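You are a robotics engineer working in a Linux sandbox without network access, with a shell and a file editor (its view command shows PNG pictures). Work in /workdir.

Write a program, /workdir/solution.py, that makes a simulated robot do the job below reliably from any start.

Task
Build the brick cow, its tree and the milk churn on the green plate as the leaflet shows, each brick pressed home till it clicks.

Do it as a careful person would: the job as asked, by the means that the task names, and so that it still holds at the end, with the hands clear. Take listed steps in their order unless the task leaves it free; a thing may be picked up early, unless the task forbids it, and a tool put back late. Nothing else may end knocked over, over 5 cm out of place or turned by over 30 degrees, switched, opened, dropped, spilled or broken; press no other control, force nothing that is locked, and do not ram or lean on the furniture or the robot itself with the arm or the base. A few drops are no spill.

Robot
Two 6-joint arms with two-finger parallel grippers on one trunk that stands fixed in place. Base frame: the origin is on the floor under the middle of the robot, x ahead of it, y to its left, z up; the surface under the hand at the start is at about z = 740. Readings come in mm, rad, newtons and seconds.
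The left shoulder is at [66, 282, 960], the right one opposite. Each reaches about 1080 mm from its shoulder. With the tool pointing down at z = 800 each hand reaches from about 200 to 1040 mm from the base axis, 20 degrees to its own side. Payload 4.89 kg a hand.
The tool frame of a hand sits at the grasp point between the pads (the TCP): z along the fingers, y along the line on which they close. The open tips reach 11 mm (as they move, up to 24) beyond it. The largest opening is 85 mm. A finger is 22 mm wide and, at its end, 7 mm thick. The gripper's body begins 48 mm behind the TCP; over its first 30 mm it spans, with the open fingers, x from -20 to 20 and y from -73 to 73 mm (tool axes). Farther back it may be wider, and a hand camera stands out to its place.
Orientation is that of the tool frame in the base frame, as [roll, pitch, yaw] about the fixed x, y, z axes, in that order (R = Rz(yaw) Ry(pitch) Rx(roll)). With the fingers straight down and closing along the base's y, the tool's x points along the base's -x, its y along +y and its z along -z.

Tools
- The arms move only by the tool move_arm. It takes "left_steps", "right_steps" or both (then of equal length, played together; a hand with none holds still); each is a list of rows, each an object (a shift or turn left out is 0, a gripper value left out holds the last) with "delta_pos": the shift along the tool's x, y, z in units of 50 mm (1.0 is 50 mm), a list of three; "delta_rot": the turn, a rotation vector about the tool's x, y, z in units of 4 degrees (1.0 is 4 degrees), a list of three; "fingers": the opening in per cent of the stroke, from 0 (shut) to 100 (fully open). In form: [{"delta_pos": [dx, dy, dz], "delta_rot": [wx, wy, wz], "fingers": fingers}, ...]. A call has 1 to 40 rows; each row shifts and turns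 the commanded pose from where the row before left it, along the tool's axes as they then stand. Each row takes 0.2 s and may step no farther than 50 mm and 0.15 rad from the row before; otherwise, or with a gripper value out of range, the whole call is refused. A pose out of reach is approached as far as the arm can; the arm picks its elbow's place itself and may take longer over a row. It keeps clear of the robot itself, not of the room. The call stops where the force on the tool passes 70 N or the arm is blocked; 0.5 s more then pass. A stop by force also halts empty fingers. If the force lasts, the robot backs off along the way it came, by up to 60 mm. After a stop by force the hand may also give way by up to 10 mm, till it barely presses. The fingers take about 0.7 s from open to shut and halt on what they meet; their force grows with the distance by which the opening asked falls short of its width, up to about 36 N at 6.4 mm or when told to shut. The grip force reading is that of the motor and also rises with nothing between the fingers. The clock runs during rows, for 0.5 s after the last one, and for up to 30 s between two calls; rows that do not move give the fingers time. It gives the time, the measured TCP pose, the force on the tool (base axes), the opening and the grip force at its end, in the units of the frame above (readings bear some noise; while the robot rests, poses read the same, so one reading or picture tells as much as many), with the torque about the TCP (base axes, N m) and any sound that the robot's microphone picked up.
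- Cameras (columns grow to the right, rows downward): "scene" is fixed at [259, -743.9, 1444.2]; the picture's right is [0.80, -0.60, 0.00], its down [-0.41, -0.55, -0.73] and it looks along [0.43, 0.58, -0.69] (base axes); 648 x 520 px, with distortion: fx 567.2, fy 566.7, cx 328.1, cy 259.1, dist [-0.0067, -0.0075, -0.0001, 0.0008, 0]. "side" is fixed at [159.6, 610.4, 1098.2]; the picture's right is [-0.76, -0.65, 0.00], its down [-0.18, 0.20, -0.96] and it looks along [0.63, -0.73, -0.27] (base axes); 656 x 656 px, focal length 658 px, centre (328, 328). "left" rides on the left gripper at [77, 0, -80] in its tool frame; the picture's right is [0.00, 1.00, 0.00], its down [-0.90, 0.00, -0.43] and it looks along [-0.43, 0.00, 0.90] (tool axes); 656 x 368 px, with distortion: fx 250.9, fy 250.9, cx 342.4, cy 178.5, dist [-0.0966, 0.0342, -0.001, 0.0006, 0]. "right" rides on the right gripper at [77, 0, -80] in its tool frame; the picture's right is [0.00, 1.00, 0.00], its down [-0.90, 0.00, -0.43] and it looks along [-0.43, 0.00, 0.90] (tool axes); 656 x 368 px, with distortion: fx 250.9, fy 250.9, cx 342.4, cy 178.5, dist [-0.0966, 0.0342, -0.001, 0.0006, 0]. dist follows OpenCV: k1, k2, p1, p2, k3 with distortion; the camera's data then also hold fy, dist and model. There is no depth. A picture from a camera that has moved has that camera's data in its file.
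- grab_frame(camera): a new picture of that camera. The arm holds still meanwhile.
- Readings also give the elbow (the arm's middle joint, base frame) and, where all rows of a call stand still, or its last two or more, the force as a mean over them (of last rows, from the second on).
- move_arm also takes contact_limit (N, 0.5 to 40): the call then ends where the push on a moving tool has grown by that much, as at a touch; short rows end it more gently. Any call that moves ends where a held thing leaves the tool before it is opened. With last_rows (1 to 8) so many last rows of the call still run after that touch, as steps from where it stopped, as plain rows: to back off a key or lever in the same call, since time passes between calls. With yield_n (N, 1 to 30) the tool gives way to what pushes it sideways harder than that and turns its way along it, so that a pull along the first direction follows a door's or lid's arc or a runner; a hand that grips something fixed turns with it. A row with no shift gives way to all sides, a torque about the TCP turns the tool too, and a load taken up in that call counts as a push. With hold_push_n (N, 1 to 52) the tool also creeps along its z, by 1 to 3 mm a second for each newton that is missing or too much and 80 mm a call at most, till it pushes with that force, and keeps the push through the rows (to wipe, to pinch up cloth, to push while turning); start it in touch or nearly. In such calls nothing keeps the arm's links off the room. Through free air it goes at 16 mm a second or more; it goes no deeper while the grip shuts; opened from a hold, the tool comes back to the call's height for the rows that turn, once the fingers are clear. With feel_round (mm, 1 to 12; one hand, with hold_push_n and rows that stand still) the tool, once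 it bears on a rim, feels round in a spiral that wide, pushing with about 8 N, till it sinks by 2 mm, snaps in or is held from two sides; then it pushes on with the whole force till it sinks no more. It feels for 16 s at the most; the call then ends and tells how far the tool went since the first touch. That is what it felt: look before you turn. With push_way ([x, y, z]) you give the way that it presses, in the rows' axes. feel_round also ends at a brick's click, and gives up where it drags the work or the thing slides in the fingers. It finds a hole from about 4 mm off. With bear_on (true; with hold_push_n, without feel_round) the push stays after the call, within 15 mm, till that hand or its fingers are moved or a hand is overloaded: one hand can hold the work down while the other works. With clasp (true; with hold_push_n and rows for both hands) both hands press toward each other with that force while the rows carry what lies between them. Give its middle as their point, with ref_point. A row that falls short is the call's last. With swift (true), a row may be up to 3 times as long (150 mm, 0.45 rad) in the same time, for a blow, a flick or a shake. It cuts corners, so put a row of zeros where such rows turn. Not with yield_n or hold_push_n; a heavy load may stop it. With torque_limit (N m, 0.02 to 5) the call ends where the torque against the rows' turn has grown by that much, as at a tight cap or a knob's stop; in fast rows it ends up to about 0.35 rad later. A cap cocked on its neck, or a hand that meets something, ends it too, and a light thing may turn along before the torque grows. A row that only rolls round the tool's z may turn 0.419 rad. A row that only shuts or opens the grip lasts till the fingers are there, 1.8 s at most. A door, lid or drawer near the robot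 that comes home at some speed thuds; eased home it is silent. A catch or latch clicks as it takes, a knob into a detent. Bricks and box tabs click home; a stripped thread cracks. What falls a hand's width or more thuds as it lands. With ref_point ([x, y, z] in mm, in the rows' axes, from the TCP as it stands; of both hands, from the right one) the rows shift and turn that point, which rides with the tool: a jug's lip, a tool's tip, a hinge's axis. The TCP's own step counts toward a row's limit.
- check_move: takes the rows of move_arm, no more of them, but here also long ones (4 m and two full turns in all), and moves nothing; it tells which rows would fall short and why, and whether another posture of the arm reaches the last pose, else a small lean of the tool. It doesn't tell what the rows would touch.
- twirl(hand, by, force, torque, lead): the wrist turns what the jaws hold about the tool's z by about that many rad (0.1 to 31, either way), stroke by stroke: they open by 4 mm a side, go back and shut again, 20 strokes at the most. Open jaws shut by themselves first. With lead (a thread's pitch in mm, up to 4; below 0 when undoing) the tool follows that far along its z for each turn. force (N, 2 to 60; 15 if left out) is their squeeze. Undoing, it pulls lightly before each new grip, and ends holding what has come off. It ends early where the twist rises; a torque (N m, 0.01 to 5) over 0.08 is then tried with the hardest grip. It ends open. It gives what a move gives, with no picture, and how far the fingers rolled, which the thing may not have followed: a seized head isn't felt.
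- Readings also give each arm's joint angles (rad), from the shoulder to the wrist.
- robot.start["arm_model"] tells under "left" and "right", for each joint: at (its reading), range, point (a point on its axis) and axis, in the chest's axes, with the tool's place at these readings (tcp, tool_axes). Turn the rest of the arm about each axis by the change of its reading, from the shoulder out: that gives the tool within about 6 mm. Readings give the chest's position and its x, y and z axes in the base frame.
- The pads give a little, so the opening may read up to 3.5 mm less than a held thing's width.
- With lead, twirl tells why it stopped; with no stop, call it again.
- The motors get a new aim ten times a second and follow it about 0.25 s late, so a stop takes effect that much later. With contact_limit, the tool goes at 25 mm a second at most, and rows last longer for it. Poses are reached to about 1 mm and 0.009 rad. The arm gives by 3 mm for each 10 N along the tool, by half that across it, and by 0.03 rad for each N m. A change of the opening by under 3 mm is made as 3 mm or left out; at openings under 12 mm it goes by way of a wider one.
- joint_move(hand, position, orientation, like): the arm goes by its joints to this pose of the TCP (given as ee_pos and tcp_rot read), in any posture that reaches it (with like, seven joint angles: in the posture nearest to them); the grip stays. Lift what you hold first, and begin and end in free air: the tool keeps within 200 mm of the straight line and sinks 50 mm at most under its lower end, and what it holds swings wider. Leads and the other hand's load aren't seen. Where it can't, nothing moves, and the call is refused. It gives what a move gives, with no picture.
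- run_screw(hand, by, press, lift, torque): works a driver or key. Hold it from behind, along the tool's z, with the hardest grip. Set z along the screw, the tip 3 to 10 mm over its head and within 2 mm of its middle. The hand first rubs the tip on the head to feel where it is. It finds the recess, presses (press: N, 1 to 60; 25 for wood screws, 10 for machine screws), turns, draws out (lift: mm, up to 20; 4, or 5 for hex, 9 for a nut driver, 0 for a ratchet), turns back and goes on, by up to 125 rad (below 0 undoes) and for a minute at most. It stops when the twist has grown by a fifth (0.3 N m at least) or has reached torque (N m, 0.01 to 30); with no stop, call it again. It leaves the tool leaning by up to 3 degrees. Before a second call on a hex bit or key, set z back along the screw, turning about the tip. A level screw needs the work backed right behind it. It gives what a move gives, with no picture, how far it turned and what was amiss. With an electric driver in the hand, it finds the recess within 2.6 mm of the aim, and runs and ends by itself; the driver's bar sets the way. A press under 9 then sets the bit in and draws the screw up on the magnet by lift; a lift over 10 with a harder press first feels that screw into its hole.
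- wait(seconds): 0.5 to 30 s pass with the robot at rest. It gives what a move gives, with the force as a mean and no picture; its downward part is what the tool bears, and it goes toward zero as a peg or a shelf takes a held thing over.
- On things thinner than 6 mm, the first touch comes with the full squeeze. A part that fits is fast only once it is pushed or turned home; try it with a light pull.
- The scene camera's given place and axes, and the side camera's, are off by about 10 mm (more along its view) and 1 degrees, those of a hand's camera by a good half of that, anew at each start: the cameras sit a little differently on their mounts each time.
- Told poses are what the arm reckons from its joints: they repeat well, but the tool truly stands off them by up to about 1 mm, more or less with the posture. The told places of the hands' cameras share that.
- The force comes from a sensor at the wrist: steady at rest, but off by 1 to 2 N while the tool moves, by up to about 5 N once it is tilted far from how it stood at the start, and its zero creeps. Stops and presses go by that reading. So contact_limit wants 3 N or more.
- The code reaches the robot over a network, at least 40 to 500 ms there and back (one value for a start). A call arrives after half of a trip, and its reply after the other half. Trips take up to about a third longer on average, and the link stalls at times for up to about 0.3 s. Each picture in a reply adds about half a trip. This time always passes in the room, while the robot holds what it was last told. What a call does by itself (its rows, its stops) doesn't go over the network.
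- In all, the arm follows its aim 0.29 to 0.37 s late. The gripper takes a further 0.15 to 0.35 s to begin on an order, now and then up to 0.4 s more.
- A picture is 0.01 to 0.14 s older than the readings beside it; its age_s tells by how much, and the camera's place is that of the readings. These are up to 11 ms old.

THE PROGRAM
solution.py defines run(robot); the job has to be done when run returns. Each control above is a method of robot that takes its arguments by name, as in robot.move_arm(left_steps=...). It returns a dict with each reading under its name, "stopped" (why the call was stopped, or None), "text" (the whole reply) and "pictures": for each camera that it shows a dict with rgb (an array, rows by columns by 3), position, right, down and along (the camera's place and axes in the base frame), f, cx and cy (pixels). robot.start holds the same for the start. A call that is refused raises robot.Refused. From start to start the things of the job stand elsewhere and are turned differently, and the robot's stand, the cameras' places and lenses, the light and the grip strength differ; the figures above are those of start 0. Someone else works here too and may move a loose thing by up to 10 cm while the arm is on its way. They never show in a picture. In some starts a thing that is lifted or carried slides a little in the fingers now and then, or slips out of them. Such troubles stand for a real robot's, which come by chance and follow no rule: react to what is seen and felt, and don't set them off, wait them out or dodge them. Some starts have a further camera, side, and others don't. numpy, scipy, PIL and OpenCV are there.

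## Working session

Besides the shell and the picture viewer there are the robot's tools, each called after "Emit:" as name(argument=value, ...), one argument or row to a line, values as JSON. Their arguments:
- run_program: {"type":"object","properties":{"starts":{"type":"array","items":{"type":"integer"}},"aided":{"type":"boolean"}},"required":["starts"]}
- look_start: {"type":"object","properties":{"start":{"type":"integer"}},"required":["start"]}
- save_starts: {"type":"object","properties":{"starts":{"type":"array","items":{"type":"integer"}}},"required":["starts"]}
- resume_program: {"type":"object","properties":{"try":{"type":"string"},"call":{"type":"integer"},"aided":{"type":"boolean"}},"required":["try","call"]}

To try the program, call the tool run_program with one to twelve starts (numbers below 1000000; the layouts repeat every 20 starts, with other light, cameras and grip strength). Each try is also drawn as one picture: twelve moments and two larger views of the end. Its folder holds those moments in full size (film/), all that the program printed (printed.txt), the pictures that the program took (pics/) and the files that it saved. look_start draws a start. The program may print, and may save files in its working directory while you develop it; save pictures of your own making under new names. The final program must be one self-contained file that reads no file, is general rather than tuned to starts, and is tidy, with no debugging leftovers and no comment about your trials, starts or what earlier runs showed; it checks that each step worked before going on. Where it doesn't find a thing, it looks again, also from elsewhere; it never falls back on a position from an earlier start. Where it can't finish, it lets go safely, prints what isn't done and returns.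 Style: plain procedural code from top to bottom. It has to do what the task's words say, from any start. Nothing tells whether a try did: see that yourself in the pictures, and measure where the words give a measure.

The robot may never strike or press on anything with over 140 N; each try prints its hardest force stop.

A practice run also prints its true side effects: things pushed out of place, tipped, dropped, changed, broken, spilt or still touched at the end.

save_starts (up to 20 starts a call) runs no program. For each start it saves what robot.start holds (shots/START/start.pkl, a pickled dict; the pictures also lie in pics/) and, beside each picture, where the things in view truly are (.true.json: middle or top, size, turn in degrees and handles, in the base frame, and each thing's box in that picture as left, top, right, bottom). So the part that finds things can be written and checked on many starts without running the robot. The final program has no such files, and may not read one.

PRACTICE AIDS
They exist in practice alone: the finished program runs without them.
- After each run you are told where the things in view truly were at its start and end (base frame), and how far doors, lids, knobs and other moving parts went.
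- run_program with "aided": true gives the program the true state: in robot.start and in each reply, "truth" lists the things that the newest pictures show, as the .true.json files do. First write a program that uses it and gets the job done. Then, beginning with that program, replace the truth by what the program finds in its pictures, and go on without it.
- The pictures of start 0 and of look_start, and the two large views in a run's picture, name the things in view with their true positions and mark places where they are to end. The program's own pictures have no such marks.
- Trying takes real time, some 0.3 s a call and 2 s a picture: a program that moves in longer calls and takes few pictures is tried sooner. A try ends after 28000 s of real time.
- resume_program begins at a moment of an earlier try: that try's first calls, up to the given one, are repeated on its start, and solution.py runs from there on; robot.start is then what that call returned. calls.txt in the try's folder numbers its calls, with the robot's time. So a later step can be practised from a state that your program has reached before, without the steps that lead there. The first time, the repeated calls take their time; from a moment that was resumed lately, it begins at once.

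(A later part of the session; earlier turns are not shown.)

```bash
cd /workdir && cat src/6_act.py
```

```text
# ---------------------------------------------------------------- handling a part

def viewpoint(hand, pose, aheads, ups, skin):
    """A pose above and ahead of a working pose from which the camera sees that place well, or None."""
    things = obstacles()
    for up in ups:
        for ahead in aheads:
            there = raised(pose @ flat(-ahead, 0, 0), up)
            above = raised(pose, there[2, 3] - pose[2, 3])
            if reachable(hand, there) and all(clearance(one, skin, things) > 8 for one in [above] + between(hand, above, there, 15)):
                return there
    return None


def sight_part(plan, opening):
    """Looks at the part from close by and corrects its pose. False if it isn't where it was."""
    hand, part, kind = plan['hand'], plan['part'], plan['part']['kind']
    length = half_size(kind).max()
    pose = part['pose'] @ plan['grasp']['pose']
    there = viewpoint(hand, pose, [a for a in (55, 40, 25, 10, -5) if a < 88 - length], (45, 65, 90, 120, 160), hand_skin(opening))
    if not travel(hand, drawn_in(hand, raised(pose, 160)) if there is None else there, opening):
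        return False
    view = masked(look(hand), [(other, pose) for other, pose in built_parts() if pose[2, 3] + KINDS[other][4] > part['pose'][2, 3]])
    yaws = heading(part['pose']) + np.linspace(-1, 1, 9) * (5 / length if length > 10 else 0)
    _, share, pose = scan([view], kind, square_round(part['pose'][:2, 3], 22), part['pose'][2, 3], yaws)
    six, agreed = fit(view, [(kind, pose)], pose, (3, 3, 0.6, 0, 0, 0.1 * (length > 10)))
    trace('sight', kind, 'scan', share, 'fit', agreed, 'moved', deg6(inv(part['pose']) @ pose @ nudge(six))[[0, 1, 2, 5]])  # DEV
    upright = holes_seen([view], kind, pose) > holes_seen([view], kind, pose @ stance(0, 0, KINDS[kind][4] + STUD_HEIGHT))
    if share < 0.35 or agreed < 0.4 or not upright or np.hypot(*(pose - part['pose'])[:2, 3]) > 9:
        return False
    part['pose'] = pose @ nudge(six)
    return True


def grip_seen(view, held, slack):
    """How the held part seems to have moved about the pinch, and how well it agrees with the picture."""
    pose = view['tool'] @ held['grip']
    return fit(view, [(held['kind'], pose)], pose @ held['pinch'], slack, (4, 3, 2, 1.5, 1.5))


def shift_grip(held, six):
    held['grip'] = held['grip'] @ held['pinch'] @ nudge(six) @ inv(held['pinch'])


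def pick(plan):
    """Takes the part. False, with the hand open and above the table, if that fails."""
    hand, part, grasp = plan['hand'], plan['part'], plan['grasp']
    kind, width, things = part['kind'], grasp['width'], obstacles(part)
    opening = width + next((more for more in (14, 10) if clearance(part['pose'] @ grasp['pose'], hand_skin(width + more), things) > 4), 7)
    if not sight_part(plan, opening):
        return False
    pose = part['pose'] @ grasp['pose']
    above = drawn_in(hand, raised(pose, max(state['aim'][hand][2, 3] - pose[2, 3], 28)))
    if not (move(hand, above, raised(pose, 26)) and move(hand, pose, step=5, contact_limit=5)):
        move(hand, above)
        return False
    held = {'hand': hand, 'kind': kind, 'width': width, 'pinch': grasp['pinch'], 'from': part['pose']}
    set_fingers(hand, 0)
    state['held'] = held
    if holding():
        view = look(hand)
        held['grip'] = inv(view['tool']) @ part['pose']
        off = six_of(inv(part['pose'] @ grasp['pinch']) @ view['tool'] @ inv(grasp['pose']) @ grasp['pinch'])
        round_one = KINDS[kind][1] == 'round'
        shift_grip(held, off * (0, 1, 0, 0, 0, not round_one))
        held['slack'] = (3, 0.4, 0, 0, 0, 0.005 if not round_one else 0.1 * (width > 20))
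        six, agreed = grip_seen(view, held, held['slack'])
        trace('gripped', reading(hand, 'gripper_width'), reading(hand, 'gripper_force'), 'off', deg6(nudge(off)), 'seen', deg6(nudge(six))[[0, 1, 5]], agreed, 'free', deg6(nudge(grip_seen(view, held, (3, .4, 3, 0, .1, .005))[0]))[[0, 2, 4]])  # DEV
        if agreed > 0.3 and abs(six[0]) < 2.5:
            shift_grip(held, six * (0, 1, 0, 0, 0, 1))
            held['bias'], held['agreed'] = six[0], agreed
            state['loose'] = [other for other in state['loose'] if other is not part]
            move(hand, drawn_in(hand, raised(pose, 32)), step=16)
            return True
    state['held'] = None
    set_fingers(hand, opening)
    move(hand, above)
    return False


def check_grip(view):
    """Whether the part still sits in the fingers as it was taken."""
    held = state['held']
    six, agreed = grip_seen(view, held, held['slack'])
    trace('held', 'dx', six[0] - held['bias'], deg6(nudge(six))[[1, 5]], agreed, 'free', deg6(nudge(grip_seen(view, held, (3, .4, 3, 0, .1, .005))[0]))[[0, 2, 4]])  # DEV
    shift, share = {'yellow': (1.7, 0.3), 'black': (1.2, 0.6)}.get(KINDS[held['kind']][0], (0.6, 0.6))
    if min(abs(six[0] - held['bias']), abs(six[0])) > shift or agreed < share * held['agreed']:
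        return False
    shift_grip(held, six * (0, 0.5, 0, 0, 0, 0.5))
    return True


def let_go():
    """Opens the fingers a little and lifts them off the part."""
    held, state['held'] = state['held'], None
    set_fingers(held['hand'], held['width'] + 7)
    move(held['hand'], drawn_in(held['hand'], raised(state['aim'][held['hand']], 32)), step=16)


def set_down(spot):
    """Stands the held part on the table. Where something lies on that spot, it keeps hold."""
    held = state['held']
    hand, pose = held['hand'], spot @ inv(held['grip'])
    if not (travel(hand, drawn_in(hand, raised(pose, 45))) and holding()):
        return
    move(hand, raised(pose, -2), step=4, contact_limit=4, pressing=True)
    trace('set down', deg6(inv(pose) @ tool(hand)), np.array(reading(hand, 'wrist_force')))  # DEV
    state['aim'][hand] = tool(hand)
    if tool(hand)[2, 3] > pose[2, 3] + 10:
        move(hand, drawn_in(hand, raised(pose, 45)))
    elif holding():
        let_go()
        if spot[2, 2] > 0.999:
            state['loose'].append({'kind': held['kind'], 'pose': spot})


def spare_spot():
    """Another free spot on the table for the held part, near the hand and within its reach."""
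    held = state['held']
    pose = tool(held['hand']) @ held['grip']
    pose[2, 3] -= carry(pose, hull_points(held['kind']))[:, 2].min()
    spots = [flat(*spot[:2] - pose[:2, 3], spot[2]) @ pose for spot in free_spots(held, pose[:2, 3])
             if np.hypot(*spot[:2] - pose[:2, 3]) > 50]
    return next((spot for spot in spots if strain(held['hand'], spot @ inv(held['grip'])) < np.inf), held['from'])


def put_away(spot):
    """Frees the hand: puts its part on this spot of the table or, failing that, on another. False if the part has slipped out."""
    for attempt in range(3):
        if holding():
            set_down(spare_spot() if attempt or spot is None else spot)
    if state['held'] is None:
        return True
    let_go()
    return False


def sight_plate(view):
    """Measures the plate's pose anew. False if it isn't where it was."""
    plate, bare = state['plate'], masked(view, built_parts())
    bare['seen'] *= view['seen']
    yaws = heading(plate) + np.radians([-1.5, 0, 1.5])
    rough = scan([bare], PLATE, square_round(plate[:2, 3], 4), plate[2, 3], yaws)[2]
    plate = flat(*(rough - plate)[:2, 3], 0) @ plate @ flat(0, 0, 0, heading(rough) - heading(plate))
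    parts = [(PLATE, plate)] + [(kind, plate @ pose) for kind, pose in state['built']]
    six, agreed = fit(view, parts, plate, (3, 3, 1, 0.003, 0.003, 0.03))
    trace('plate', deg6(inv(state['plate']) @ plate @ nudge(six)), 'fit', agreed)  # DEV
    state['plate lost'] = agreed < 0.5 or not rim_agrees(bare, plate @ nudge(six))
    if not state['plate lost']:
        state['plate'] = plate @ nudge(six)
    return not state['plate lost']


def sight_seat(view, seat):
    """The seat's pose as the studs round it show it; None if the plate isn't there."""
    held = state['held']
    view = masked(view, [(held['kind'], view['tool'] @ held['grip'])])
    if not sight_plate(view):
        return None
    pose, parts = state['plate'] @ seat, [(PLATE, state['plate'])] + built_parts()
    within = np.linalg.norm(half_size(held['kind'])) + 14
    six, agreed = fit(view, parts, pose, (0.4, 0.4, 0, 0, 0, 0.003), (2, 1.5, 1.5), within)
    trace('seat', deg6(nudge(six))[[0, 1, 5]], agreed)  # DEV
    return pose @ nudge(six)


def away_from_neighbours(kind, seat):
    """The direction, in the seat's frame, that leads away from a brick which the part will touch at its side."""
    for other, pose in state['built']:
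        there = (inv(seat) @ pose)[:3, 3]
        if abs(there[2]) < 1 and outside(other, carry(inv(pose) @ seat, np.c_[top_outline(kind)[0], 0 * top_outline(kind)[0][:, 0]])).min() < 1:
            return -there[:2] / np.linalg.norm(there[:2])
    return np.zeros(2)


def line_up(pose, away, studs):
    """Brings the held part to rest just over its studs and lightly against its neighbour. Gives that pose, or None.

    Each approach is a step big enough for the arm to make, and is repeated till it ends close enough."""
    held = state['held']
    hand, to_tool = held['hand'], inv(held['grip'])
    aside = pose @ flat(*3.5 * away, 10.5, 0.022) @ to_tool
    if not move(hand, raised(aside, max(state['aim'][hand][2, 3] - aside[2, 3], 3))):
        return None
    pose = pose @ flat(*-0.2 * away, 0)
    for _ in range(8):
        if not (move(hand, aside, step=10, contact_limit=6) and move(hand, raised(pose, HOVER) @ to_tool) and holding()):
            return None
        off = (carry(inv(pose) @ tool(hand) @ held['grip'], studs) - studs)[:, :2]
        shove = min(off.mean(0) @ away, 0) * away
        pose = pose @ flat(*shove, 0)
        trace('hover', deg6(inv(pose) @ tool(hand) @ held['grip']), np.linalg.norm(off - shove, axis=1).max(), np.linalg.norm(shove))  # DEV
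        if np.linalg.norm(off - shove, axis=1).max() < 0.4:
            break
    return pose


def unseated():
    """How many of the parts that count as built have not clicked, or have popped off since."""
    return len(state['built']) - state['heard']['click'] + state['heard']['pop']


def press(hand, force, lean=(0, 0)):
    """From the hover, pushes down in small steps till a sound or the force, then eases off. Gives the height left over the seat."""
    idle, start, heard = reading(hand, 'wrist_force')[2], state['aim'][hand], dict(state['heard'])
    zero = np.array(reading(hand, 'wrist_force'))  # DEV
    for depth in np.arange(HOVER - 1, 40, 2):
        moved = move(hand, flat(*np.multiply(lean, min(depth - 5, 8)), -depth) @ start, pressing=True, step=4)
        push, sunk = reading(hand, 'wrist_force')[2] - idle, start[2, 3] - tool(hand)[2, 3]
        trace(' press', depth, 'h', HOVER - sunk, 'F', push, 'side', (np.array(reading(hand, 'wrist_force')) - zero) @ state['plate'][:3, :2], 'xy', (tool(hand) - start)[:3, 3] @ state['plate'][:3, :2])  # DEV
        if state['heard'] != heard or not moved or push > force or sunk > HOVER + 2.5:
            break
    if state['heard']['click'] == heard['click']:
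        move(hand, raised(start, -min(sunk, HOVER)), pressing=True)
    if state['heard']['click'] > heard['click']:
        move(hand, raised(start, -max(sunk - 0.3, HOVER - 1)), pressing=True)
    return HOVER - sunk


def push_down(top, force, lean=(0, 0)):
    """Presses with the shut fingertips on the studs at this pose of the plate's frame. Gives what press gives, or 0."""
    plan = pressing_plan(state['plate'] @ top)
    if plan is None:
        return 0
    hand, on_plate = plan['hand'], inv(state['plate']) @ plan['pose']
    set_fingers(hand, 0)
    there = viewpoint(hand, plan['pose'], (40, 25, 10, -5), (30, 45, 70, 100, 130), hand_skin(0))
    if there is not None and travel(hand, there):
        sight_plate(look(hand))
    pose = state['plate'] @ on_plate
    if not (travel(hand, raised(pose, HOVER + 6)) and move(hand, raised(pose, HOVER))):
        return 0
    height = press(hand, force, lean)
    move(hand, drawn_in(hand, raised(pose, HOVER + 15)))
    return height


def firm_up(allowed):
    """Presses on top of each stack, the newest first, as long as more joints than allowed are open."""
    for foot in [seat for _, seat in state['built'][::-1] if seat[2, 3] < BRICK]:
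        if unseated() > allowed:
            level = max(seat[2, 3] + KINDS[kind][4] for kind, seat in state['built'] if outside(kind, (inv(seat) @ foot)[:2, 3]) < 0)
            push_down(flat(*foot[:2, 3], level + STUD_HEIGHT), 30)
            trace('!firm up', state['heard'], unseated())  # DEV


def seat_part(seat, offset):
    """Carries the held part to its seat and presses it home, aiming off by the offset. True once it is on its studs.

    A part that may have entered is never lifted, as the plate would come with it: it is pressed again from above.
    The nose juts out beyond the legs, so its press leans towards them."""
    held = state['held']
    hand, kind = held['hand'], held['kind']
    studs, pose = studs_under(kind, seat, state['built']), state['plate'] @ seat @ inv(held['grip'])
    there = viewpoint(hand, pose, (40, 25, 10, -5), (30, 45, 70, 100, 130), hand_skin(held['width'], held))
    if not (travel(hand, drawn_in(hand, raised(pose, 130)) if there is None else there) and holding()):
        return False
    view, away = look(hand), away_from_neighbours(kind, seat)
    pose = sight_seat(view, seat) if check_grip(view) else None
    if pose is not None:
        pose = line_up(pose @ flat(*held['pinch'][:2, :2] @ offset, 0), away, studs)
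    if pose is None:
        return False
    lean = -0.2 * pose[:2, :2] @ away * (KINDS[kind][1] == 'slope')
    heard, before, force = dict(state['heard']), unseated(), 6 + 2.8 * len(studs)
    height = press(hand, force, lean)
    if state['heard'] == heard and len(studs) == 1 and height > 2.3:
        trace('!no click', kind)  # DEV
        state['misses'] += 1
        return False
    let_go()
    state['built'].append((kind, seat))
    top = seat @ flat(*np.minimum(studs.mean(0)[:2], studs_of(kind).max(0)), KINDS[kind][4] + STUD_HEIGHT)
    for attempt, times in enumerate((1.4, 1.9, 1.9)):
        if attempt == 2 or state['heard']['pop'] > heard['pop']:
            firm_up(before)
        if unseated() <= before:
            return True
        trace('!no click', kind)  # DEV
        height = push_down(top, times * force, lean)
        if abs(height) > 3:
            break
    if unseated() <= before or abs(height) < 2.3:
        return True
    trace('!no click from above', kind)  # DEV
    state['misses'] += 1
    state['built'].pop()
    state['loose'].append({'kind': kind, 'pose': raised(state['plate'] @ seat, STUD_HEIGHT)})
    return False
```

```bash
cd /workdir && cat src/7_fallen.py; cat dev/sum.sh dev/tr.sh dev/trace.py dev/rec.py dev/replay.py dev/stocks.py dev/seats.py
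```

```text
# ---------------------------------------------------------------- parts that have fallen

def rays_of(view):
    """For each pixel, its line of sight in the camera's frame, one unit deep."""
    if view['hand'] not in state['rays']:
        lens = np.array([[view['focal'][0], 0, view['centre'][0]], [0, view['focal'][1], view['centre'][1]], [0, 0, 1]])
        spots = np.float32(np.dstack(np.indices(view['colour'].shape)[::-1]))
        rays = cv2.undistortPoints(spots.reshape(-1, 1, 2), lens, view['dist']).reshape(spots.shape)
        state['rays'][view['hand']] = np.dstack([rays, np.ones(rays.shape[:2])])
    return state['rays'][view['hand']]


def votes_for(view, kind):
    """For each pixel: 1 where the part's colour shows and nothing known accounts for it, -1 where the part isn't, else 0."""
    colour, known = KINDS[kind][0], [thing for thing in obstacles() if thing[0] != PLATE]
    camera = camera_of(view)
    rays = rays_of(view) @ camera[:3, :3].T
    ends = camera[:3, 3] + rays * (state['table'] - camera[2, 3]) / np.minimum(rays[..., 2:], -0.01)
    before_leaflet = ends[..., 0] < cv2.erode(state['foot'][None], np.ones((1, 101)))[0, cell_of(ends)[1]]
    shows = painted(view, colour) * masked(view, [thing for thing in known if KINDS[thing[0]][0] == colour])['seen']
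    shows = cv2.morphologyEx(shows * (before_leaflet | (colour != 'pale')), cv2.MORPH_OPEN, np.ones((3, 3)))
    return shows - (painted(view, 'table') + painted(view, 'green')) * masked(view, known)['seen']


def best_voted(views, kind, *boxes):
    """The votes of the point in these boxes that most views agree to lie in the part, and that point."""
    pictures, best = [votes_for(view, kind) for view in views], []
    for low, high in boxes:
        low = np.maximum(low, (GRID_X[0], GRID_Y[0], state['table'] + 4))
        grid = np.stack(np.meshgrid(*(np.arange(a, b, 4.0) for a, b in zip(low, high)), indexing='ij'), -1)
        rows = grid.reshape(len(grid), -1, 3)
        votes = sum(sample(picture, pixels(view, carry(inv(camera_of(view)), rows))) for view, picture in zip(views, pictures))
        votes = votes * state['search area'][cell_of(rows)]
        votes = gaussian_filter(votes.reshape(grid.shape[:3]), (1.5, 1.5, 1), mode='nearest') - 0.004 * (grid[..., 2] - state['table'])
        best.append((votes.max(), grid.reshape(-1, 3)[votes.argmax()]))
    return max(best, key=lambda one: one[0])


def extents(view, kind, middle):
    """How far the part's patch in a picture reaches in each of 24 directions, and whether it surely ends there."""
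    votes, local = votes_for(view, kind), carry(inv(camera_of(view)), middle)
    _, labels = cv2.connectedComponents(cv2.morphologyEx(np.uint8(votes > 0), cv2.MORPH_CLOSE, np.ones((5, 5))))
    near = sample(labels.astype(np.float32), pixels(view, local + box_skin((-6, -6, 0), (6, 6, 0), 2))[None].round()).astype(int)
    if not near.any():
        return None
    patch = labels == np.bincount(near[near > 0]).argmax()
    rays = rays_of(view)[patch, :2] @ circle(24).T
    unsure = cv2.dilate(cv2.morphologyEx(np.uint8((votes == 0) & ~patch), cv2.MORPH_OPEN, np.ones((4, 4))), np.ones((9, 9)))
    return rays.max(0), unsure[patch][rays.argmax(0)] == 0


def holes_seen(views, kind, pose):
    """Above 0 if holes show where this pose has them, below 0 if they don't, and 0 if no view faces them.

    The underside of a part with a single stud counts as one wide hole."""
    studs, total = studs_of(kind), 0
    faces = [(flat(0, 0, KINDS[kind][4] + STUD_HEIGHT), 1)] + [(stance(0, 0, 0), 1.8)] * (len(studs) == 1)
    for face, size in faces:
        steps, turned = size * np.arange(-50, 51), [{**view, 'tool': inv(pose @ face) @ view['tool']} for view in views]
        holes = from_above(turned, steps, steps, 0, lambda view, uv: stud_layer(view, uv) - 0.45)[0]
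        shifts = np.int32(square_round(np.array([50, 50]), 3 if size == 1 else 1))
        yaws = np.arange(0, 1.6, 0.1) if KINDS[kind][1] == 'round' else (-0.04, 0, 0.04)
        total += max(holes[tuple((shifts[:, None] + np.int32(np.round(studs @ flat(0, 0, 0, yaw)[:2, :2]))).T)].mean(0).max()
                     for yaw in yaws)
    return total


def lying_pose(views, kind, middle):
    """Fits the part's outline to the views, starting from each face that it could lie on. Gives the pose and its misfit."""
    found = [(view, *one) for view in views for one in [extents(view, kind, middle)] if one is not None]
    if len(found) < 3:
        return None, np.inf
    cameras = np.array([inv(camera_of(view)) for view, _, _ in found])
    reaches, sure = (np.array([one[i] for one in found]) for i in (1, 2))
    sure = sure * (0.4 if KINDS[kind][0] == 'pale' else 1.0)
    centre, ways = flat(0, 0, -KINDS[kind][4] / 2), circle(24).T
    points = np.c_[carry(centre, hull_points(kind)), np.ones(len(hull_points(kind)))]
    tops = [place[2, 3] + KINDS[other][4] for other, place in obstacles() if outside(other, carry(inv(place), middle)) < 0]
    floor = max([state['table']] + [top + STUD_HEIGHT for top in tops if top < middle[2]])

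    def misses(six, start):
        local = points @ (cameras @ start @ nudge(six)).transpose(0, 2, 1)
        miss = (((local[..., :2] / local[..., 2:3]) @ ways).max(1) - reaches) * local[..., 2].mean(1, keepdims=True)
        miss = np.sign(miss) * np.sqrt(np.log1p((miss / 1.5) ** 2) * np.where(miss > 0, sure, 1) / len(found))
        pose = start @ nudge(six)
        return np.r_[miss.ravel(), (pose - start)[2] * (2, 2, 2, 0.08)]

    faces = [(0, 0), (90, 0), (0, -90), (180, 0)] + [(-90, 0), (0, 135)] * (KINDS[kind][1] == 'slope')
    fits = []
    for face in faces:
        for yaw in range(0, round(np.degrees(symmetry(kind))) if face in ((0, 0), (180, 0)) else 360, 45):
            start = frame(middle, Rotation.from_euler('xyz', (*face, yaw), degrees=True))
            start[2, 3] += floor - (points @ start[2]).min()
            best = least_squares(misses, np.zeros(6), args=(start,), x_scale=(1, 1, 1, 0.05, 0.05, 0.05), max_nfev=25, ftol=1e-3)
            fits.append((2 * best.cost, start @ nudge(best.x) @ centre))
    least = min(misfit for misfit, _ in fits)
    fits = [(misfit - 12 * holes_seen(views, kind, pose), misfit, pose) for misfit, pose in fits if misfit < least + 6]
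    state['fits'] = fits  # DEV
    _, misfit, pose = min(fits, key=lambda one: one[0])
    return pose, misfit


def find_fallen(views, kind, hint):
    """Finds a part that may lie any way up, on the table or on other things, and looks at it from all round. Else None.

    Where the views don't show it clearly, it is sought at the hint."""
    plate = state['plate'][:3, 3]
    votes, middle = best_voted(views, kind, ((0, GRID_Y[0], 0), (GRID_X[-1], GRID_Y[-1], plate[2] + 40)),
                               (plate - 130, (*plate[:2] + 130, survey_height() - 50)))
    trace('!voted', kind, middle, votes)  # DEV
    middle = middle if votes > 1 else hint
    if middle is None:
        return None
    sides = [(0, 0, 160)] + [(yaw, 0.6, 160) for yaw in (2.3, 1.15, 0, -1.15, -2.3)]
    close = views_of(hand_for(middle[:2]), middle, sides)
    views = close + sorted(views, key=lambda view: np.linalg.norm(camera_of(view)[:3, 3] - middle))[:6]
    votes, middle = best_voted(views, kind, (middle - 40, middle + 40))
    pose, misfit = lying_pose(views, kind, middle)
    trace('!lying', kind, middle, votes, 'misfit', misfit, *([] if pose is None else ['centre', carry(pose, np.array([0, 0, KINDS[kind][4] / 2 + 2.25])), 'up', pose[:3, 2], 'x', pose[:3, 0]]))  # DEV
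    if votes < 1 or misfit > 50:
        return None
    if pose[2, 2] > 0.99 and pose[2, 3] < state['table'] + 3 and has_room(kind, pose):
        pose = scan(close, kind, square_round(pose[:2, 3], 4), state['table'])[2]
    return {'kind': kind, 'pose': pose}


def turns_to_go(kind, down):
    """How many more times a part has to be turned over once it has settled, and the angle through which it settles."""
    half = np.r_[half_size(kind), KINDS[kind][4] / 2]
    axis = np.argmax(abs(down) / half)
    if axis == 2:
        turns = 0 if down[2] < 0 else 2
    elif KINDS[kind][1] == 'slope':
        turns = 1 if axis == 0 and down[0] < 0 else 2
    else:
        turns = 1 if half[1 - axis] < 35 else 2
    return turns, np.arccos(min(abs(down[axis]), 1))


def pinches_of(part):
    """The ways to close the fingers on a lying part, square to its faces or not: a cost, the pinch's frame and the width."""
    kind, pose = part['kind'], part['pose']
    hull, is_round = hull_points(kind), KINDS[kind][1] == 'round'
    level = flat(0, 0, 0, np.arctan2(pose[2, 1], pose[2, 0]) * is_round)
    turns = [(0, level @ nudge(np.r_[0, 0, 0, axis] * np.pi / 2)) for axis in ((0, 0, 0), (0, 0, 1), (1, 0, 0))]
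    askew = 0 if is_round and abs(pose[2, 2]) > 0.95 else 25
    turns += [(askew, inv(pose) @ flat(*pose[:3, 3], yaw)) for yaw in np.arange(8) * np.pi / 8]
    pinches = []
    for cost, turn in turns:
        points = carry(inv(turn), hull)
        middle, sizes = (points.min(0) + points.max(0)) / 2, np.ptp(points, axis=0)
        pinches += [(cost + 0.05 * abs(offset), turn @ flat(*middle + (offset, 0, 0)), sizes[1])
                    for offset in (0, 16, -16, 32, -32) if offset == 0 or abs(offset) < sizes[0] / 2 - 10]
    return pinches


def righting_ways(part):
    """The grasps of a lying part, each with a cost, a tilt for letting it go and the width; the best first."""
    tilts, ways = np.radians(np.arange(-45, 46, 15)), []
    for (cost, pinch, width), side, tilt in product(pinches_of(part), (0, np.pi), tilts):
        up = (part['pose'] @ pinch)[2, :3]
        grasp = pinch @ nudge([0, 0, 0, 0, np.arctan2(up[0], up[2]), 0]) @ stance(0, 0, 0, side, tilt)
        if width < 70 and abs(up[1]) < 0.65 and (part['pose'] @ grasp)[2, 2] < -0.66:
            for release in tilts:
                turns, settling = turns_to_go(part['kind'], -(stance(0, 0, 0, 0, release) @ inv(grasp))[2, :3])
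                more = 30 * turns + 25 * settling + 3 * tilt ** 2 + 3 * release ** 2 + 10 * up[1] ** 2 + 0.04 * width
                ways += [(cost + more, grasp, release, width)] if settling < 0.9 else []
    return sorted(ways, key=lambda way: way[0])


def righting_plan(part):
    """The best way to take a lying part and put it on a free spot of the table, upright or nearer to it; or None."""
    things, hull = obstacles(), hull_points(part['kind'])
    spots = free_spots(part, part['pose'][:2, 3])[:90:6]
    for _, grasp, release, width in righting_ways(part):
        for back in range(0, 13, 2):
            pose = grasp @ flat(0, 0, 8 - fingertip(width) - back)
            pick, place = part['pose'] @ pose, stance(0, 0, 0, 0, release)
            place = raised(place, -carry(place @ inv(pose), hull)[:, 2].min())
            hands = [hand for hand in sorted(SIDE, key=lambda hand: strain(hand, pick)) if strain(hand, pick) < np.inf]
            if not hands or carry(inv(pose), hull)[:, 2].min() < -42 or carry(place, hand_skin(width))[:, 2].min() < 2:
                continue
            if max(crowding(pick @ flat(0, 0, -away), width + 4, things) for away in (0, 15, 30)) == np.inf:
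                continue
            for hand, spot, turn in product(hands, spots, (0, 0.8, -0.8, 1.6, -1.6, 2.4, -2.4)):
                there = flat(*spot, heading(pick) + turn) @ place
                if strain(hand, there) < 1.5 and crowding(there, width + 4, things) < 1.5:
                    return {'hand': hand, 'pose': pose, 'width': width, 'spot': there @ inv(pose)}
            break
    return None


def stand_up(part):
    """Takes a lying part to a free spot, turning it towards upright. Gives the point where its middle should then be."""
    plan, middle = righting_plan(part), np.array([0, 0, KINDS[part['kind']][4] / 2])
    if plan is None:
        trace('!no righting plan')  # DEV
        return carry(part['pose'], middle)
    hand, width, pose = plan['hand'], plan['width'], part['pose'] @ plan['pose']
    trace('!righting', hand, 'width', width, 'approach', pose[:3, 2], 'release', (plan['spot'] @ plan['pose'])[:3, 2], 'up', plan['spot'][:3, 2], 'at', plan['spot'][:3, 3])  # DEV
    opening = next((width + more for more in (22, 16) if crowding(pose, width + more - 7, obstacles()) < np.inf), width + 11)
    near = drawn_in(hand, pose @ flat(0, 0, -32))
    above = drawn_in(hand, raised(near, 50))
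    if travel(hand, above, opening) and move(hand, near):
        move(hand, pose, step=5, contact_limit=4)
        trace('reached', deg6(inv(pose) @ tool(hand)))  # DEV
        if np.linalg.norm((tool(hand) - pose)[:3, 3]) < 5 and set_fingers(hand, 0) > 5:
            trace('pinched', reading(hand, 'gripper_width'))  # DEV
            state['held'] = {'hand': hand, 'kind': part['kind'], 'width': reading(hand, 'gripper_width'),
                             'grip': inv(plan['pose']), 'from': part['pose']}
            move(hand, near, step=10)
            put_away(plan['spot'])
        else:
            set_fingers(hand, opening)
            move(hand, near, step=10)
    move(hand, drawn_in(hand, raised(state['aim'][hand], 50)))
    return carry(min(part['pose'], plan['spot'], key=lambda place: np.hypot(*(place - tool(hand))[:2, 3])), middle)


def account_for_all(views):
    """Finds each part that the last stocktaking left missing, in its views or in further ones, and stands it up."""
    shifts, hints = [50, 0], {}
    for _ in range(10):
        part = next(filter(None, (find_fallen(views, kind, hints.pop(kind, None)) for kind in dict.fromkeys(missing()))), None)
        if part is None and not (missing() and shifts):
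            return
        if part is None:
            views = survey(shifts.pop())
        elif part['pose'][2, 3] == state['table']:
            state['loose'].append(part)
            continue
        else:
            hints[part['kind']] = stand_up(part)
            if outside(PLATE, (inv(state['plate']) @ part['pose'])[:2, 3]) < 50:
                find_plate()
            views = views_round(hints[part['kind']][:2])
        take_stock(views)


def search(xy, doubted=None):
    """Takes stock round a spot and accounts for all parts. One that still seems to stand where it was doubted gets a closer look."""
    trace('!search', xy)  # DEV
    views = views_round(xy)
    take_stock(views)
    if doubted is not None:
        state['loose'] = [part for part in state['loose'] if np.hypot(*(part['pose'] - doubted['pose'])[:2, 3]) > 8]
    account_for_all(views)
#!/bin/bash
# summary of a batch
for r in /workdir/runs/$1_*; do
echo "$(basename $r) grip $(grep gripped $r/trace.txt | head -1 | awk '{print $4}') clicks $(grep reply $r/trace.txt | grep -o click | wc -l) pops $(grep reply $r/trace.txt | grep -o pop | wc -l) thuds $(grep reply $r/trace.txt | grep -o thud | wc -l) t $(tail -1 $r/trace.txt | cut -d' ' -f1): $(grep ' !' $r/trace.txt | grep -v '!voted\|!lying\|!search' | sed 's/^\([0-9]*\)|[0-9]* !/\1 /; s/ \[.*//; s/ width.*//' | tr '\n' ';' | cut -c1-400)"
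done
#!/bin/bash
awk -F'|' -v a=$2 -v b=$3 '$1+0>=a && $1+0<=b && NF>1' /workdir/runs/$1/trace.txt | sed 's/the force on the tool changed.*/touch/; s/(the readings.*//; s/; the commanded.*//' | cut -c1-150

TRACE = []
def trace(*a):
    def f(x):
        if isinstance(x, np.ndarray): return '[' + ' '.join('%.2f' % v for v in x.ravel()) + ']'
        if isinstance(x, (float, np.floating)): return '%.2f' % x
        return str(x)
    TRACE.append('%d|%d ' % (len(LOG) - 1, state['reply']['clock']) + ' '.join(f(x) for x in a))
    if a[0].startswith('!'): print(TRACE[-1])
def deg6(T): return six_of(T) * [1, 1, 1, 57.3, 57.3, 57.3]

# ---------------------------------------------------------------- dev recorder
import pickle as _pickle, traceback as _tb, time as _time
_run = run
LOG = []
class _Rec:
    def __init__(s, robot):
        s.robot = robot; s.start = robot.start; s.Refused = robot.Refused
        LOG.append(('start', {}, s.slim(robot.start)))
    def slim(s, r):
        r = {k: v for k, v in r.items() if k != 'text'}
        r['pictures'] = {c: {k: v for k, v in p.items() if k != 'rgb'} for c, p in r.get('pictures', {}).items()}
        return r
    def __getattr__(s, name):
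        def call(**kw):
            try:
                r = getattr(s.robot, name)(**kw)
            except s.Refused as e:
                LOG.append((name, kw, {'refused': str(e)})); raise
            LOG.append((name, kw, s.slim(r)))
            return r
        return call
def run(robot):
    t0 = _time.time()
    try:
        _run(_Rec(robot))
    except Exception:
        _tb.print_exc()
        print(_tb.format_exc()[-600:])
    _pickle.dump(LOG, open('log.pkl', 'wb'))
    open('trace.txt', 'w').write('\n'.join(TRACE))
    print('calls', len(LOG), 'real s', round(_time.time() - t0))
import pickle,glob,cv2,numpy as np,types,re
class Done(Exception): pass
class Fake:
    class Refused(Exception): pass
    def __init__(s,run,stop=None):
        d='/workdir/runs/'+run
        s.L=pickle.load(open(d+'/log.pkl','rb'));s.i=0;s.start=s.L[0][2];s.k=0;s.stop=stop
        s.F=[f for f in sorted(glob.glob(d+'/pics/*.png'),key=lambda f:int(f.split('/')[-1].split('_')[0])) if '/000_' not in f]
    def __getattr__(s,name):
        def call(**kw):
            s.i+=1
            if s.i>=len(s.L) or s.i==s.stop: raise Done()
            n,k,r=s.L[s.i]; assert n==name,(s.i,n,name)
            if n=='grab_frame':
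                r={**r,'pictures':{c:{**p,'rgb':cv2.imread(s.F[s.k])[...,::-1].copy()} for c,p in r['pictures'].items()}};s.k+=1
            return r
        return call
def module(path):
    src=open(path).read().split('# ---------------------------------------------------------------- dev recorder')[0]
    m=types.ModuleType('m');exec(compile(src,path,'exec'),m.__dict__);m.trace=lambda *a:None;return m
def current():
    src=''.join(open(f).read() for f in sorted(glob.glob('/workdir/src/[1-9]_*.py')))+open('/workdir/dev/trace.py').read()
    m=types.ModuleType('m');exec(compile(src,'cur','exec'),m.__dict__);m.trace=lambda *a:None;return m
def replay(run,patch=None,stop=None):
    m=module(f'/workdir/runs/{run}/solution.py');f=Fake(run,stop)
    if patch: patch(m,f)
    try: m.run(f)
    except Done: pass
    return m,f
# collects the views of every take_stock / sight_part / find_fallen of a run
import sys,glob,pickle,copy,numpy as np
sys.path.insert(0,'/workdir/dev')
from replay import *
def slim(v): return {k:(x.astype(np.float16) if k=='image' else x.astype(np.uint8) if k=='seen' else x) for k,x in v.items()}
for run in sys.argv[1:]:
    out=[]
    def patch(m,f):
        keys=('plate','built','mount','table','loose','foot','search area','work area','busy')
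        def st(): return copy.deepcopy({k:m.state.get(k) for k in keys})
        old=m.take_stock; olds=m.sight_part; oldl=m.look; oldp=m.lying_pose
        last=[None]
        def look(hand): last[0]=oldl(hand); return last[0]
        def take_stock(views):
            s=st(); old(views); out.append({'what':'stock','call':f.i,'state':s,'views':[slim(v) for v in views],'after':st()})
        def sight_part(plan,opening):
            s=st(); p=copy.deepcopy(plan['part']); r=olds(plan,opening)
            out.append({'what':'sight','call':f.i,'state':s,'views':[slim(last[0])],'part':p,'ok':r,'pose':plan['part']['pose']}); return r
        def lying_pose(views,kind,middle):
            r=oldp(views,kind,middle); out.append({'what':'lying','call':f.i,'state':st(),'views':[slim(v) for v in views],'kind':kind,'middle':middle,'result':r}); return r
        m.take_stock=take_stock; m.sight_part=sight_part; m.look=look; m.lying_pose=lying_pose
    try: replay(run,patch)
    except AssertionError as e: print('diverged')
    pickle.dump(out,open(f'/tmp/stocks_{run}.pkl','wb')); print(run,len(out),flush=True)
# collects (state, view, seat) at every sight_seat of a run, with the outcome of the first press
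import sys,glob,pickle,copy,numpy as np
sys.path.insert(0,'/workdir/dev')
from replay import *
for run in sys.argv[1:]:
    out=[]
    def patch(m,f):
        old=m.sight_seat; oldp=m.press; oldl=m.line_up; olds=m.sight_part
        def sight_seat(view,seat):
            st=copy.deepcopy({k:m.state[k] for k in ('plate','built','held','mount','table')})
            r=old(view,seat)
            v={k:(x.astype(np.float16) if k=='image' else x.astype(np.uint8) if k=='seen' else x) for k,x in view.items()}
            out.append({'call':f.i,'state':st,'view':v,'seat':seat,'pose':r,'plate':m.state['plate'],'n':len(m.state['built'])})
            return r
        def press(hand,force,lean=(0,0)):
            first=m.state['held'] is not None
            if first: out[-1]['hover']=m.tool(hand); a=f.i
            r=oldp(hand,force,lean)
            if first: out[-1]['press']=[(l[2][hand+'_ee_pos'],l[2][hand+'_wrist_force'],l[2].get('heard')) for l in f.L[a:f.i+1]]
            return r
        m.sight_seat=sight_seat; m.press=press
    try: replay(run,patch)
    except AssertionError as e: print('diverged')
    pickle.dump(out,open(f'/tmp/seats_{run}.pkl','wb')); print(run,len(out),flush=True)
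```

```bash
cd /workdir && dev/sum.sh 021; for r in runs/021_*; do n=$(grep -n "reply.*pop" $r/trace.txt | head -1 | cut -d: -f1); [ -n "$n" ] && { echo $r; sed -n "$((n-5)),$((n+26))p" $r/trace.txt | cut -c1-130; }; done; cat runs/021_*/trace.txt | grep ' seat ' | awk '{print $NF}' | sort -n | awk '{a[NR]=$1} END {print a[1],a[2],a[3],a[5],a[10],a[20],a[int(NR/2)]}'
```

```text
021_start40 grip 43.60 clicks 20 pops 0 thuds 0 t 524|877: 296 put back white 2x4 plate;
021_start41 grip 44.00 clicks 20 pops 0 thuds 0 t 585|891: 161 dropped white 2x2;182 put back white 2x2;353 put back white 2x4;518 dropped brown round;
021_start42 grip 28.20 clicks 20 pops 0 thuds 1 t 590|968: 238 put back white 2x2;292 put back red 2x3;453 dropped brown round;562 dropped lime 2x2;
021_start43 grip 36.80 clicks 20 pops 0 thuds 0 t 567|896: 452 put back grey round;556 no click lime 2x2;
021_start44 grip 42.00 clicks 21 pops 1 thuds 0 t 598|921: 114 put back black 2x2;148 put back white 2x2;350 put back brown 2x4;425 firm up {'click': 14, 'pop': 1} 1;441 firm up {'click': 14, 'pop': 1} 1;441 no click yellow round;497 put back grey round;567 no click lime 4x4 plate;
021_start45 grip 21.00 clicks 20 pops 0 thuds 0 t 700|1071: 363 no click white 2x4 plate;389 put back white 2x4;404 dropped white 2x4;641 missed left;
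021_start46 grip 21.40 clicks 20 pops 0 thuds 0 t 804|1137: 223 put back brown 2x2;517 no click lime 4x4 plate;530 no click lime 4x4 plate;561 firm up {'click': 18, 'pop': 0} 1;575 firm up {'click': 18, 'pop': 0} 1;591 firm up {'click': 18, 'pop': 0} 1;607 firm up {'click': 18, 'pop': 0} 1;607 no click lime 4x4 plate;621 no click from above lime 4x4 plate;643 no click lime 4x4 plate;656 no click lime 4x4 plate;688 firm up {'click': 18, 'pop': 0} 1;702 firm
021_start47 grip 20.80 clicks 20 pops 0 thuds 0 t 697|951: 357 dropped white 2x4;556 no click lime 4x4 plate;569 no click lime 4x4 plate;599 firm up {'click': 18, 'pop': 0} 1;612 firm up {'click': 18, 'pop': 0} 1;628 firm up {'click': 18, 'pop': 0} 1;645 firm up {'click': 18, 'pop': 0} 1;645 no click lime 4x4 plate;659 no click from above lime 4x4 plate;
021_start48 grip 22.80 clicks 20 pops 0 thuds 2 t 671|1212: 237 dropped white 2x2;289 no click brown 2x3;309 put back red 2x3;323 put back red 2x3;387 dropped white 2x4;411 righting right;434 plate found;542 no click yellow round;542 put back yellow round;
021_start49 grip 28.90 clicks 20 pops 0 thuds 0 t 514|792: 
021_start50 grip 31.90 clicks 21 pops 1 thuds 0 t 555|791: 201 firm up {'click': 5, 'pop': 1} 1;217 firm up {'click': 5, 'pop': 1} 1;217 no click white 2x6;
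021_start51 grip 29.30 clicks 21 pops 1 thuds 0 t 1179|1863: 113 righting left;147 righting left;181 righting left;215 righting right;251 righting right;287 righting left;321 righting right;357 righting left;391 righting right;427 righting right;576 no plan white 2x2;768 righting left;802 righting left;1132 firm up {'click': 17, 'pop': 1} 2;1143 firm up {'click': 19, 'pop': 1} 0;
runs/021_start44
407|619 held dx -0.06 [0.11 -0.00] 0.86 free [0.57 0.18 -1.84]
407|619 plate [-0.57 -0.22 -0.36 0.03 0.24 -0.09] fit 0.98
407|619 rim 0
407|619 seat [-0.00 0.03 0.03] 1.00
410|623 hover [0.06 -0.20 7.68 0.00 0.13 -0.07] 0.20 0.00
411|624 reply pop None
411|624  press 6.00 h 2.44 F 3.80 side [-0.94 -1.87] xy [0.17 -0.02]
417|631 plate [-0.10 -0.23 0.28 0.04 0.04 -0.06] fit 0.94
417|631 rim 0
420|636  press 6.00 h 1.19 F 0.50 side [-0.20 -0.19] xy [-0.07 -0.13]
421|637  press 8.00 h 0.39 F 3.70 side [-0.21 -0.18] xy [0.03 -0.03]
422|638  press 10.00 h 0.29 F 7.60 side [-0.49 0.83] xy [0.03 -0.13]
423|639 reply click None
423|639  press 12.00 h 0.09 F 11.70 side [-0.57 2.05] xy [0.13 -0.03]
425|642 !firm up {'click': 14, 'pop': 1} 1
428|645 plate [-0.15 -0.33 0.18 -0.03 0.02 0.03] fit 0.90
428|645 rim 0
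431|649  press 6.00 h 1.19 F 0.00 side [0.51 0.49] xy [-0.79 0.30]
432|651  press 8.00 h -0.41 F 1.70 side [0.21 0.50] xy [-0.68 0.40]
433|652  press 10.00 h -0.51 F 7.50 side [-0.07 1.92] xy [-0.69 0.30]
434|653  press 12.00 h -0.61 F 10.20 side [-0.07 2.43] xy [-0.69 0.30]
435|654  press 14.00 h -0.61 F 14.90 side [-0.35 3.45] xy [-0.69 0.20]
436|655  press 16.00 h -0.71 F 19.40 side [-0.54 4.56] xy [-0.59 0.09]
437|657  press 18.00 h -0.71 F 24.60 side [-0.53 5.38] xy [-0.59 -0.01]
438|658  press 20.00 h -0.71 F 29.10 side [-1.01 6.80] xy [-0.70 -0.30]
439|659  press 22.00 h -0.71 F 33.70 side [-2.05 5.23] xy [-0.70 -0.40]
441|661 !firm up {'click': 14, 'pop': 1} 1
441|661 !no click yellow round
444|664 plate [0.75 0.05 -0.42 0.08 -0.07 -0.01] fit 0.94
444|664 rim 0
447|668  press 6.00 h 3.03 F 4.30 side [0.00 0.12] xy [-0.11 -0.15]
448|670 reply click None
runs/021_start50
185|253 held dx 0.05 [0.09 0.04] 0.93 free [0.22 0.03 -0.18]
185|253 plate [0.22 -0.07 -0.21 0.08 -0.09 -0.01] fit 0.89
185|253 rim 0
185|253 seat [-0.02 0.00 -0.03] 0.87
188|257 hover [-0.05 0.08 7.29 0.15 0.03 -0.12] 0.17 0.00
189|258 reply pop None
189|258  press 6.00 h 3.55 F 6.10 side [-0.09 -0.89] xy [-0.02 0.09]
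195|267 plate [0.13 0.17 -0.24 -0.17 0.02 -0.10] fit 0.80
195|267 rim 0
198|271  press 6.00 h 3.56 F 4.80 side [0.80 -1.01] xy [0.13 0.04]
199|272 reply click None
199|272  press 8.00 h 3.06 F 8.60 side [0.96 -2.25] xy [0.25 0.23]
201|274 !firm up {'click': 5, 'pop': 1} 1
204|277 plate [0.07 0.24 0.40 -0.30 0.18 -0.03] fit 0.80
204|277 rim 0
207|280  press 6.00 h 2.63 F 3.50 side [1.02 -0.76] xy [-0.13 0.50]
208|282  press 8.00 h 2.43 F 7.10 side [1.32 -1.62] xy [-0.23 0.51]
209|283  press 10.00 h 2.23 F 10.80 side [-0.88 -1.48] xy [-0.23 0.51]
210|284  press 12.00 h 0.23 F 10.90 side [-1.64 -1.09] xy [-0.75 0.39]
211|285  press 14.00 h 0.13 F 15.20 side [-1.39 -2.36] xy [-0.75 0.39]
212|286  press 16.00 h 0.13 F 20.20 side [-1.03 -3.55] xy [-0.75 0.39]
213|287  press 18.00 h 0.03 F 24.80 side [-1.12 -5.09] xy [-0.75 0.39]
214|288  press 20.00 h 0.03 F 29.20 side [-0.72 -5.97] xy [-0.73 0.49]
215|289  press 22.00 h -0.07 F 33.40 side [-0.73 -6.91] xy [-0.73 0.49]
217|291 !firm up {'click': 5, 'pop': 1} 1
217|291 !no click white 2x6
220|294 plate [0.11 -0.53 0.14 0.07 -0.41 0.19] fit 0.83
220|294 rim 0
223|297  press 6.00 h 1.76 F 1.40 side [0.56 0.33] xy [-0.18 0.19]
224|299  press 8.00 h 1.66 F 5.00 side [0.64 -0.81] xy [-0.18 0.20]
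225|300  press 10.00 h 1.66 F 9.50 side [0.53 -1.93] xy [-0.18 0.20]
226|301  press 12.00 h 1.66 F 14.10 side [0.61 -3.18] xy [-0.17 0.29]
runs/021_start51
1107|1752 plate [-0.56 0.42 -0.05 0.01 0.07 -0.13] fit 0.99
1107|1752 rim 0
1107|1752 seat [-0.04 0.05 0.05] 0.96
1110|1756 hover [0.36 -0.11 7.56 0.03 -0.12 -0.07] 0.39 0.00
1111|1757  press 6.00 h 3.08 F 4.90 side [-0.88 0.16] xy [0.11 -0.37]
1112|1759 reply pop None
1112|1759  press 8.00 h 2.68 F 8.60 side [-1.30 1.40] xy [0.20 -0.57]
1118|1770 plate [0.22 -0.21 -0.36 0.01 -0.04 0.00] fit 0.85
1118|1770 rim 0
1121|1774  press 6.00 h 1.11 F 0.10 side [-0.90 -0.04] xy [0.04 -0.23]
1122|1775  press 8.00 h 0.11 F 2.70 side [-1.08 0.18] xy [-0.26 -0.21]
1123|1777  press 10.00 h -0.09 F 6.40 side [-2.03 0.95] xy [-0.27 -0.31]
1124|1778  press 12.00 h -0.19 F 10.90 side [-2.54 2.09] xy [-0.18 -0.42]
1125|1779  press 14.00 h -0.39 F 15.20 side [-3.57 3.16] xy [-0.18 -0.52]
1126|1780  press 16.00 h -0.29 F 19.60 side [-4.29 4.12] xy [0.30 -0.85]
1127|1781  press 18.00 h -0.39 F 22.80 side [-4.02 2.10] xy [0.30 -0.75]
1128|1782  press 20.00 h -0.49 F 25.30 side [-3.07 4.25] xy [0.39 -0.96]
1129|1783  press 22.00 h -0.59 F 29.30 side [-5.20 3.79] xy [0.58 -1.07]
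1130|1784  press 24.00 h -0.69 F 33.60 side [-6.11 5.06] xy [0.68 -1.18]
1132|1787 !firm up {'click': 17, 'pop': 1} 2
1135|1789 plate [0.08 -0.40 0.70 0.12 0.32 0.14] fit 0.89
1135|1789 rim 0
1138|1794  press 6.00 h 3.23 F 4.70 side [-0.16 0.83] xy [0.28 0.12]
1139|1795  press 8.00 h 3.13 F 9.50 side [-0.51 1.77] xy [0.47 0.00]
1140|1796  press 10.00 h 0.63 F 8.90 side [-1.52 1.74] xy [0.47 -0.11]
1141|1797 reply click, click None
1141|1797  press 12.00 h 0.13 F 11.10 side [-1.13 1.62] xy [0.47 -0.11]
1143|1799 !firm up {'click': 19, 'pop': 1} 0
1143|1799 PLAN 18 lime 4x4 plate right direct 0.02 at [503.00 -255.00] grasp [0.00 0.00 -90.01] tilt 0.00
1146|1806 sight lime 4x4 plate scan 0.85 fit 0.98 moved [0.17 -0.08 -0.17 -0.66]
1150|1812 gripped 63.60 30.30 off [0.43 0.27 0.61 0.21 0.15 0.18] seen [0.08 -0.04 -0.14] 1.00 free [0.27 -0.22 -0.14]
1153|1820 held dx -0.01 [0.01 -0.04] 0.92 free [0.25 -0.21 -0.13]
0.62 0.63 0.64 0.75 0.78 0.83 0.94
```

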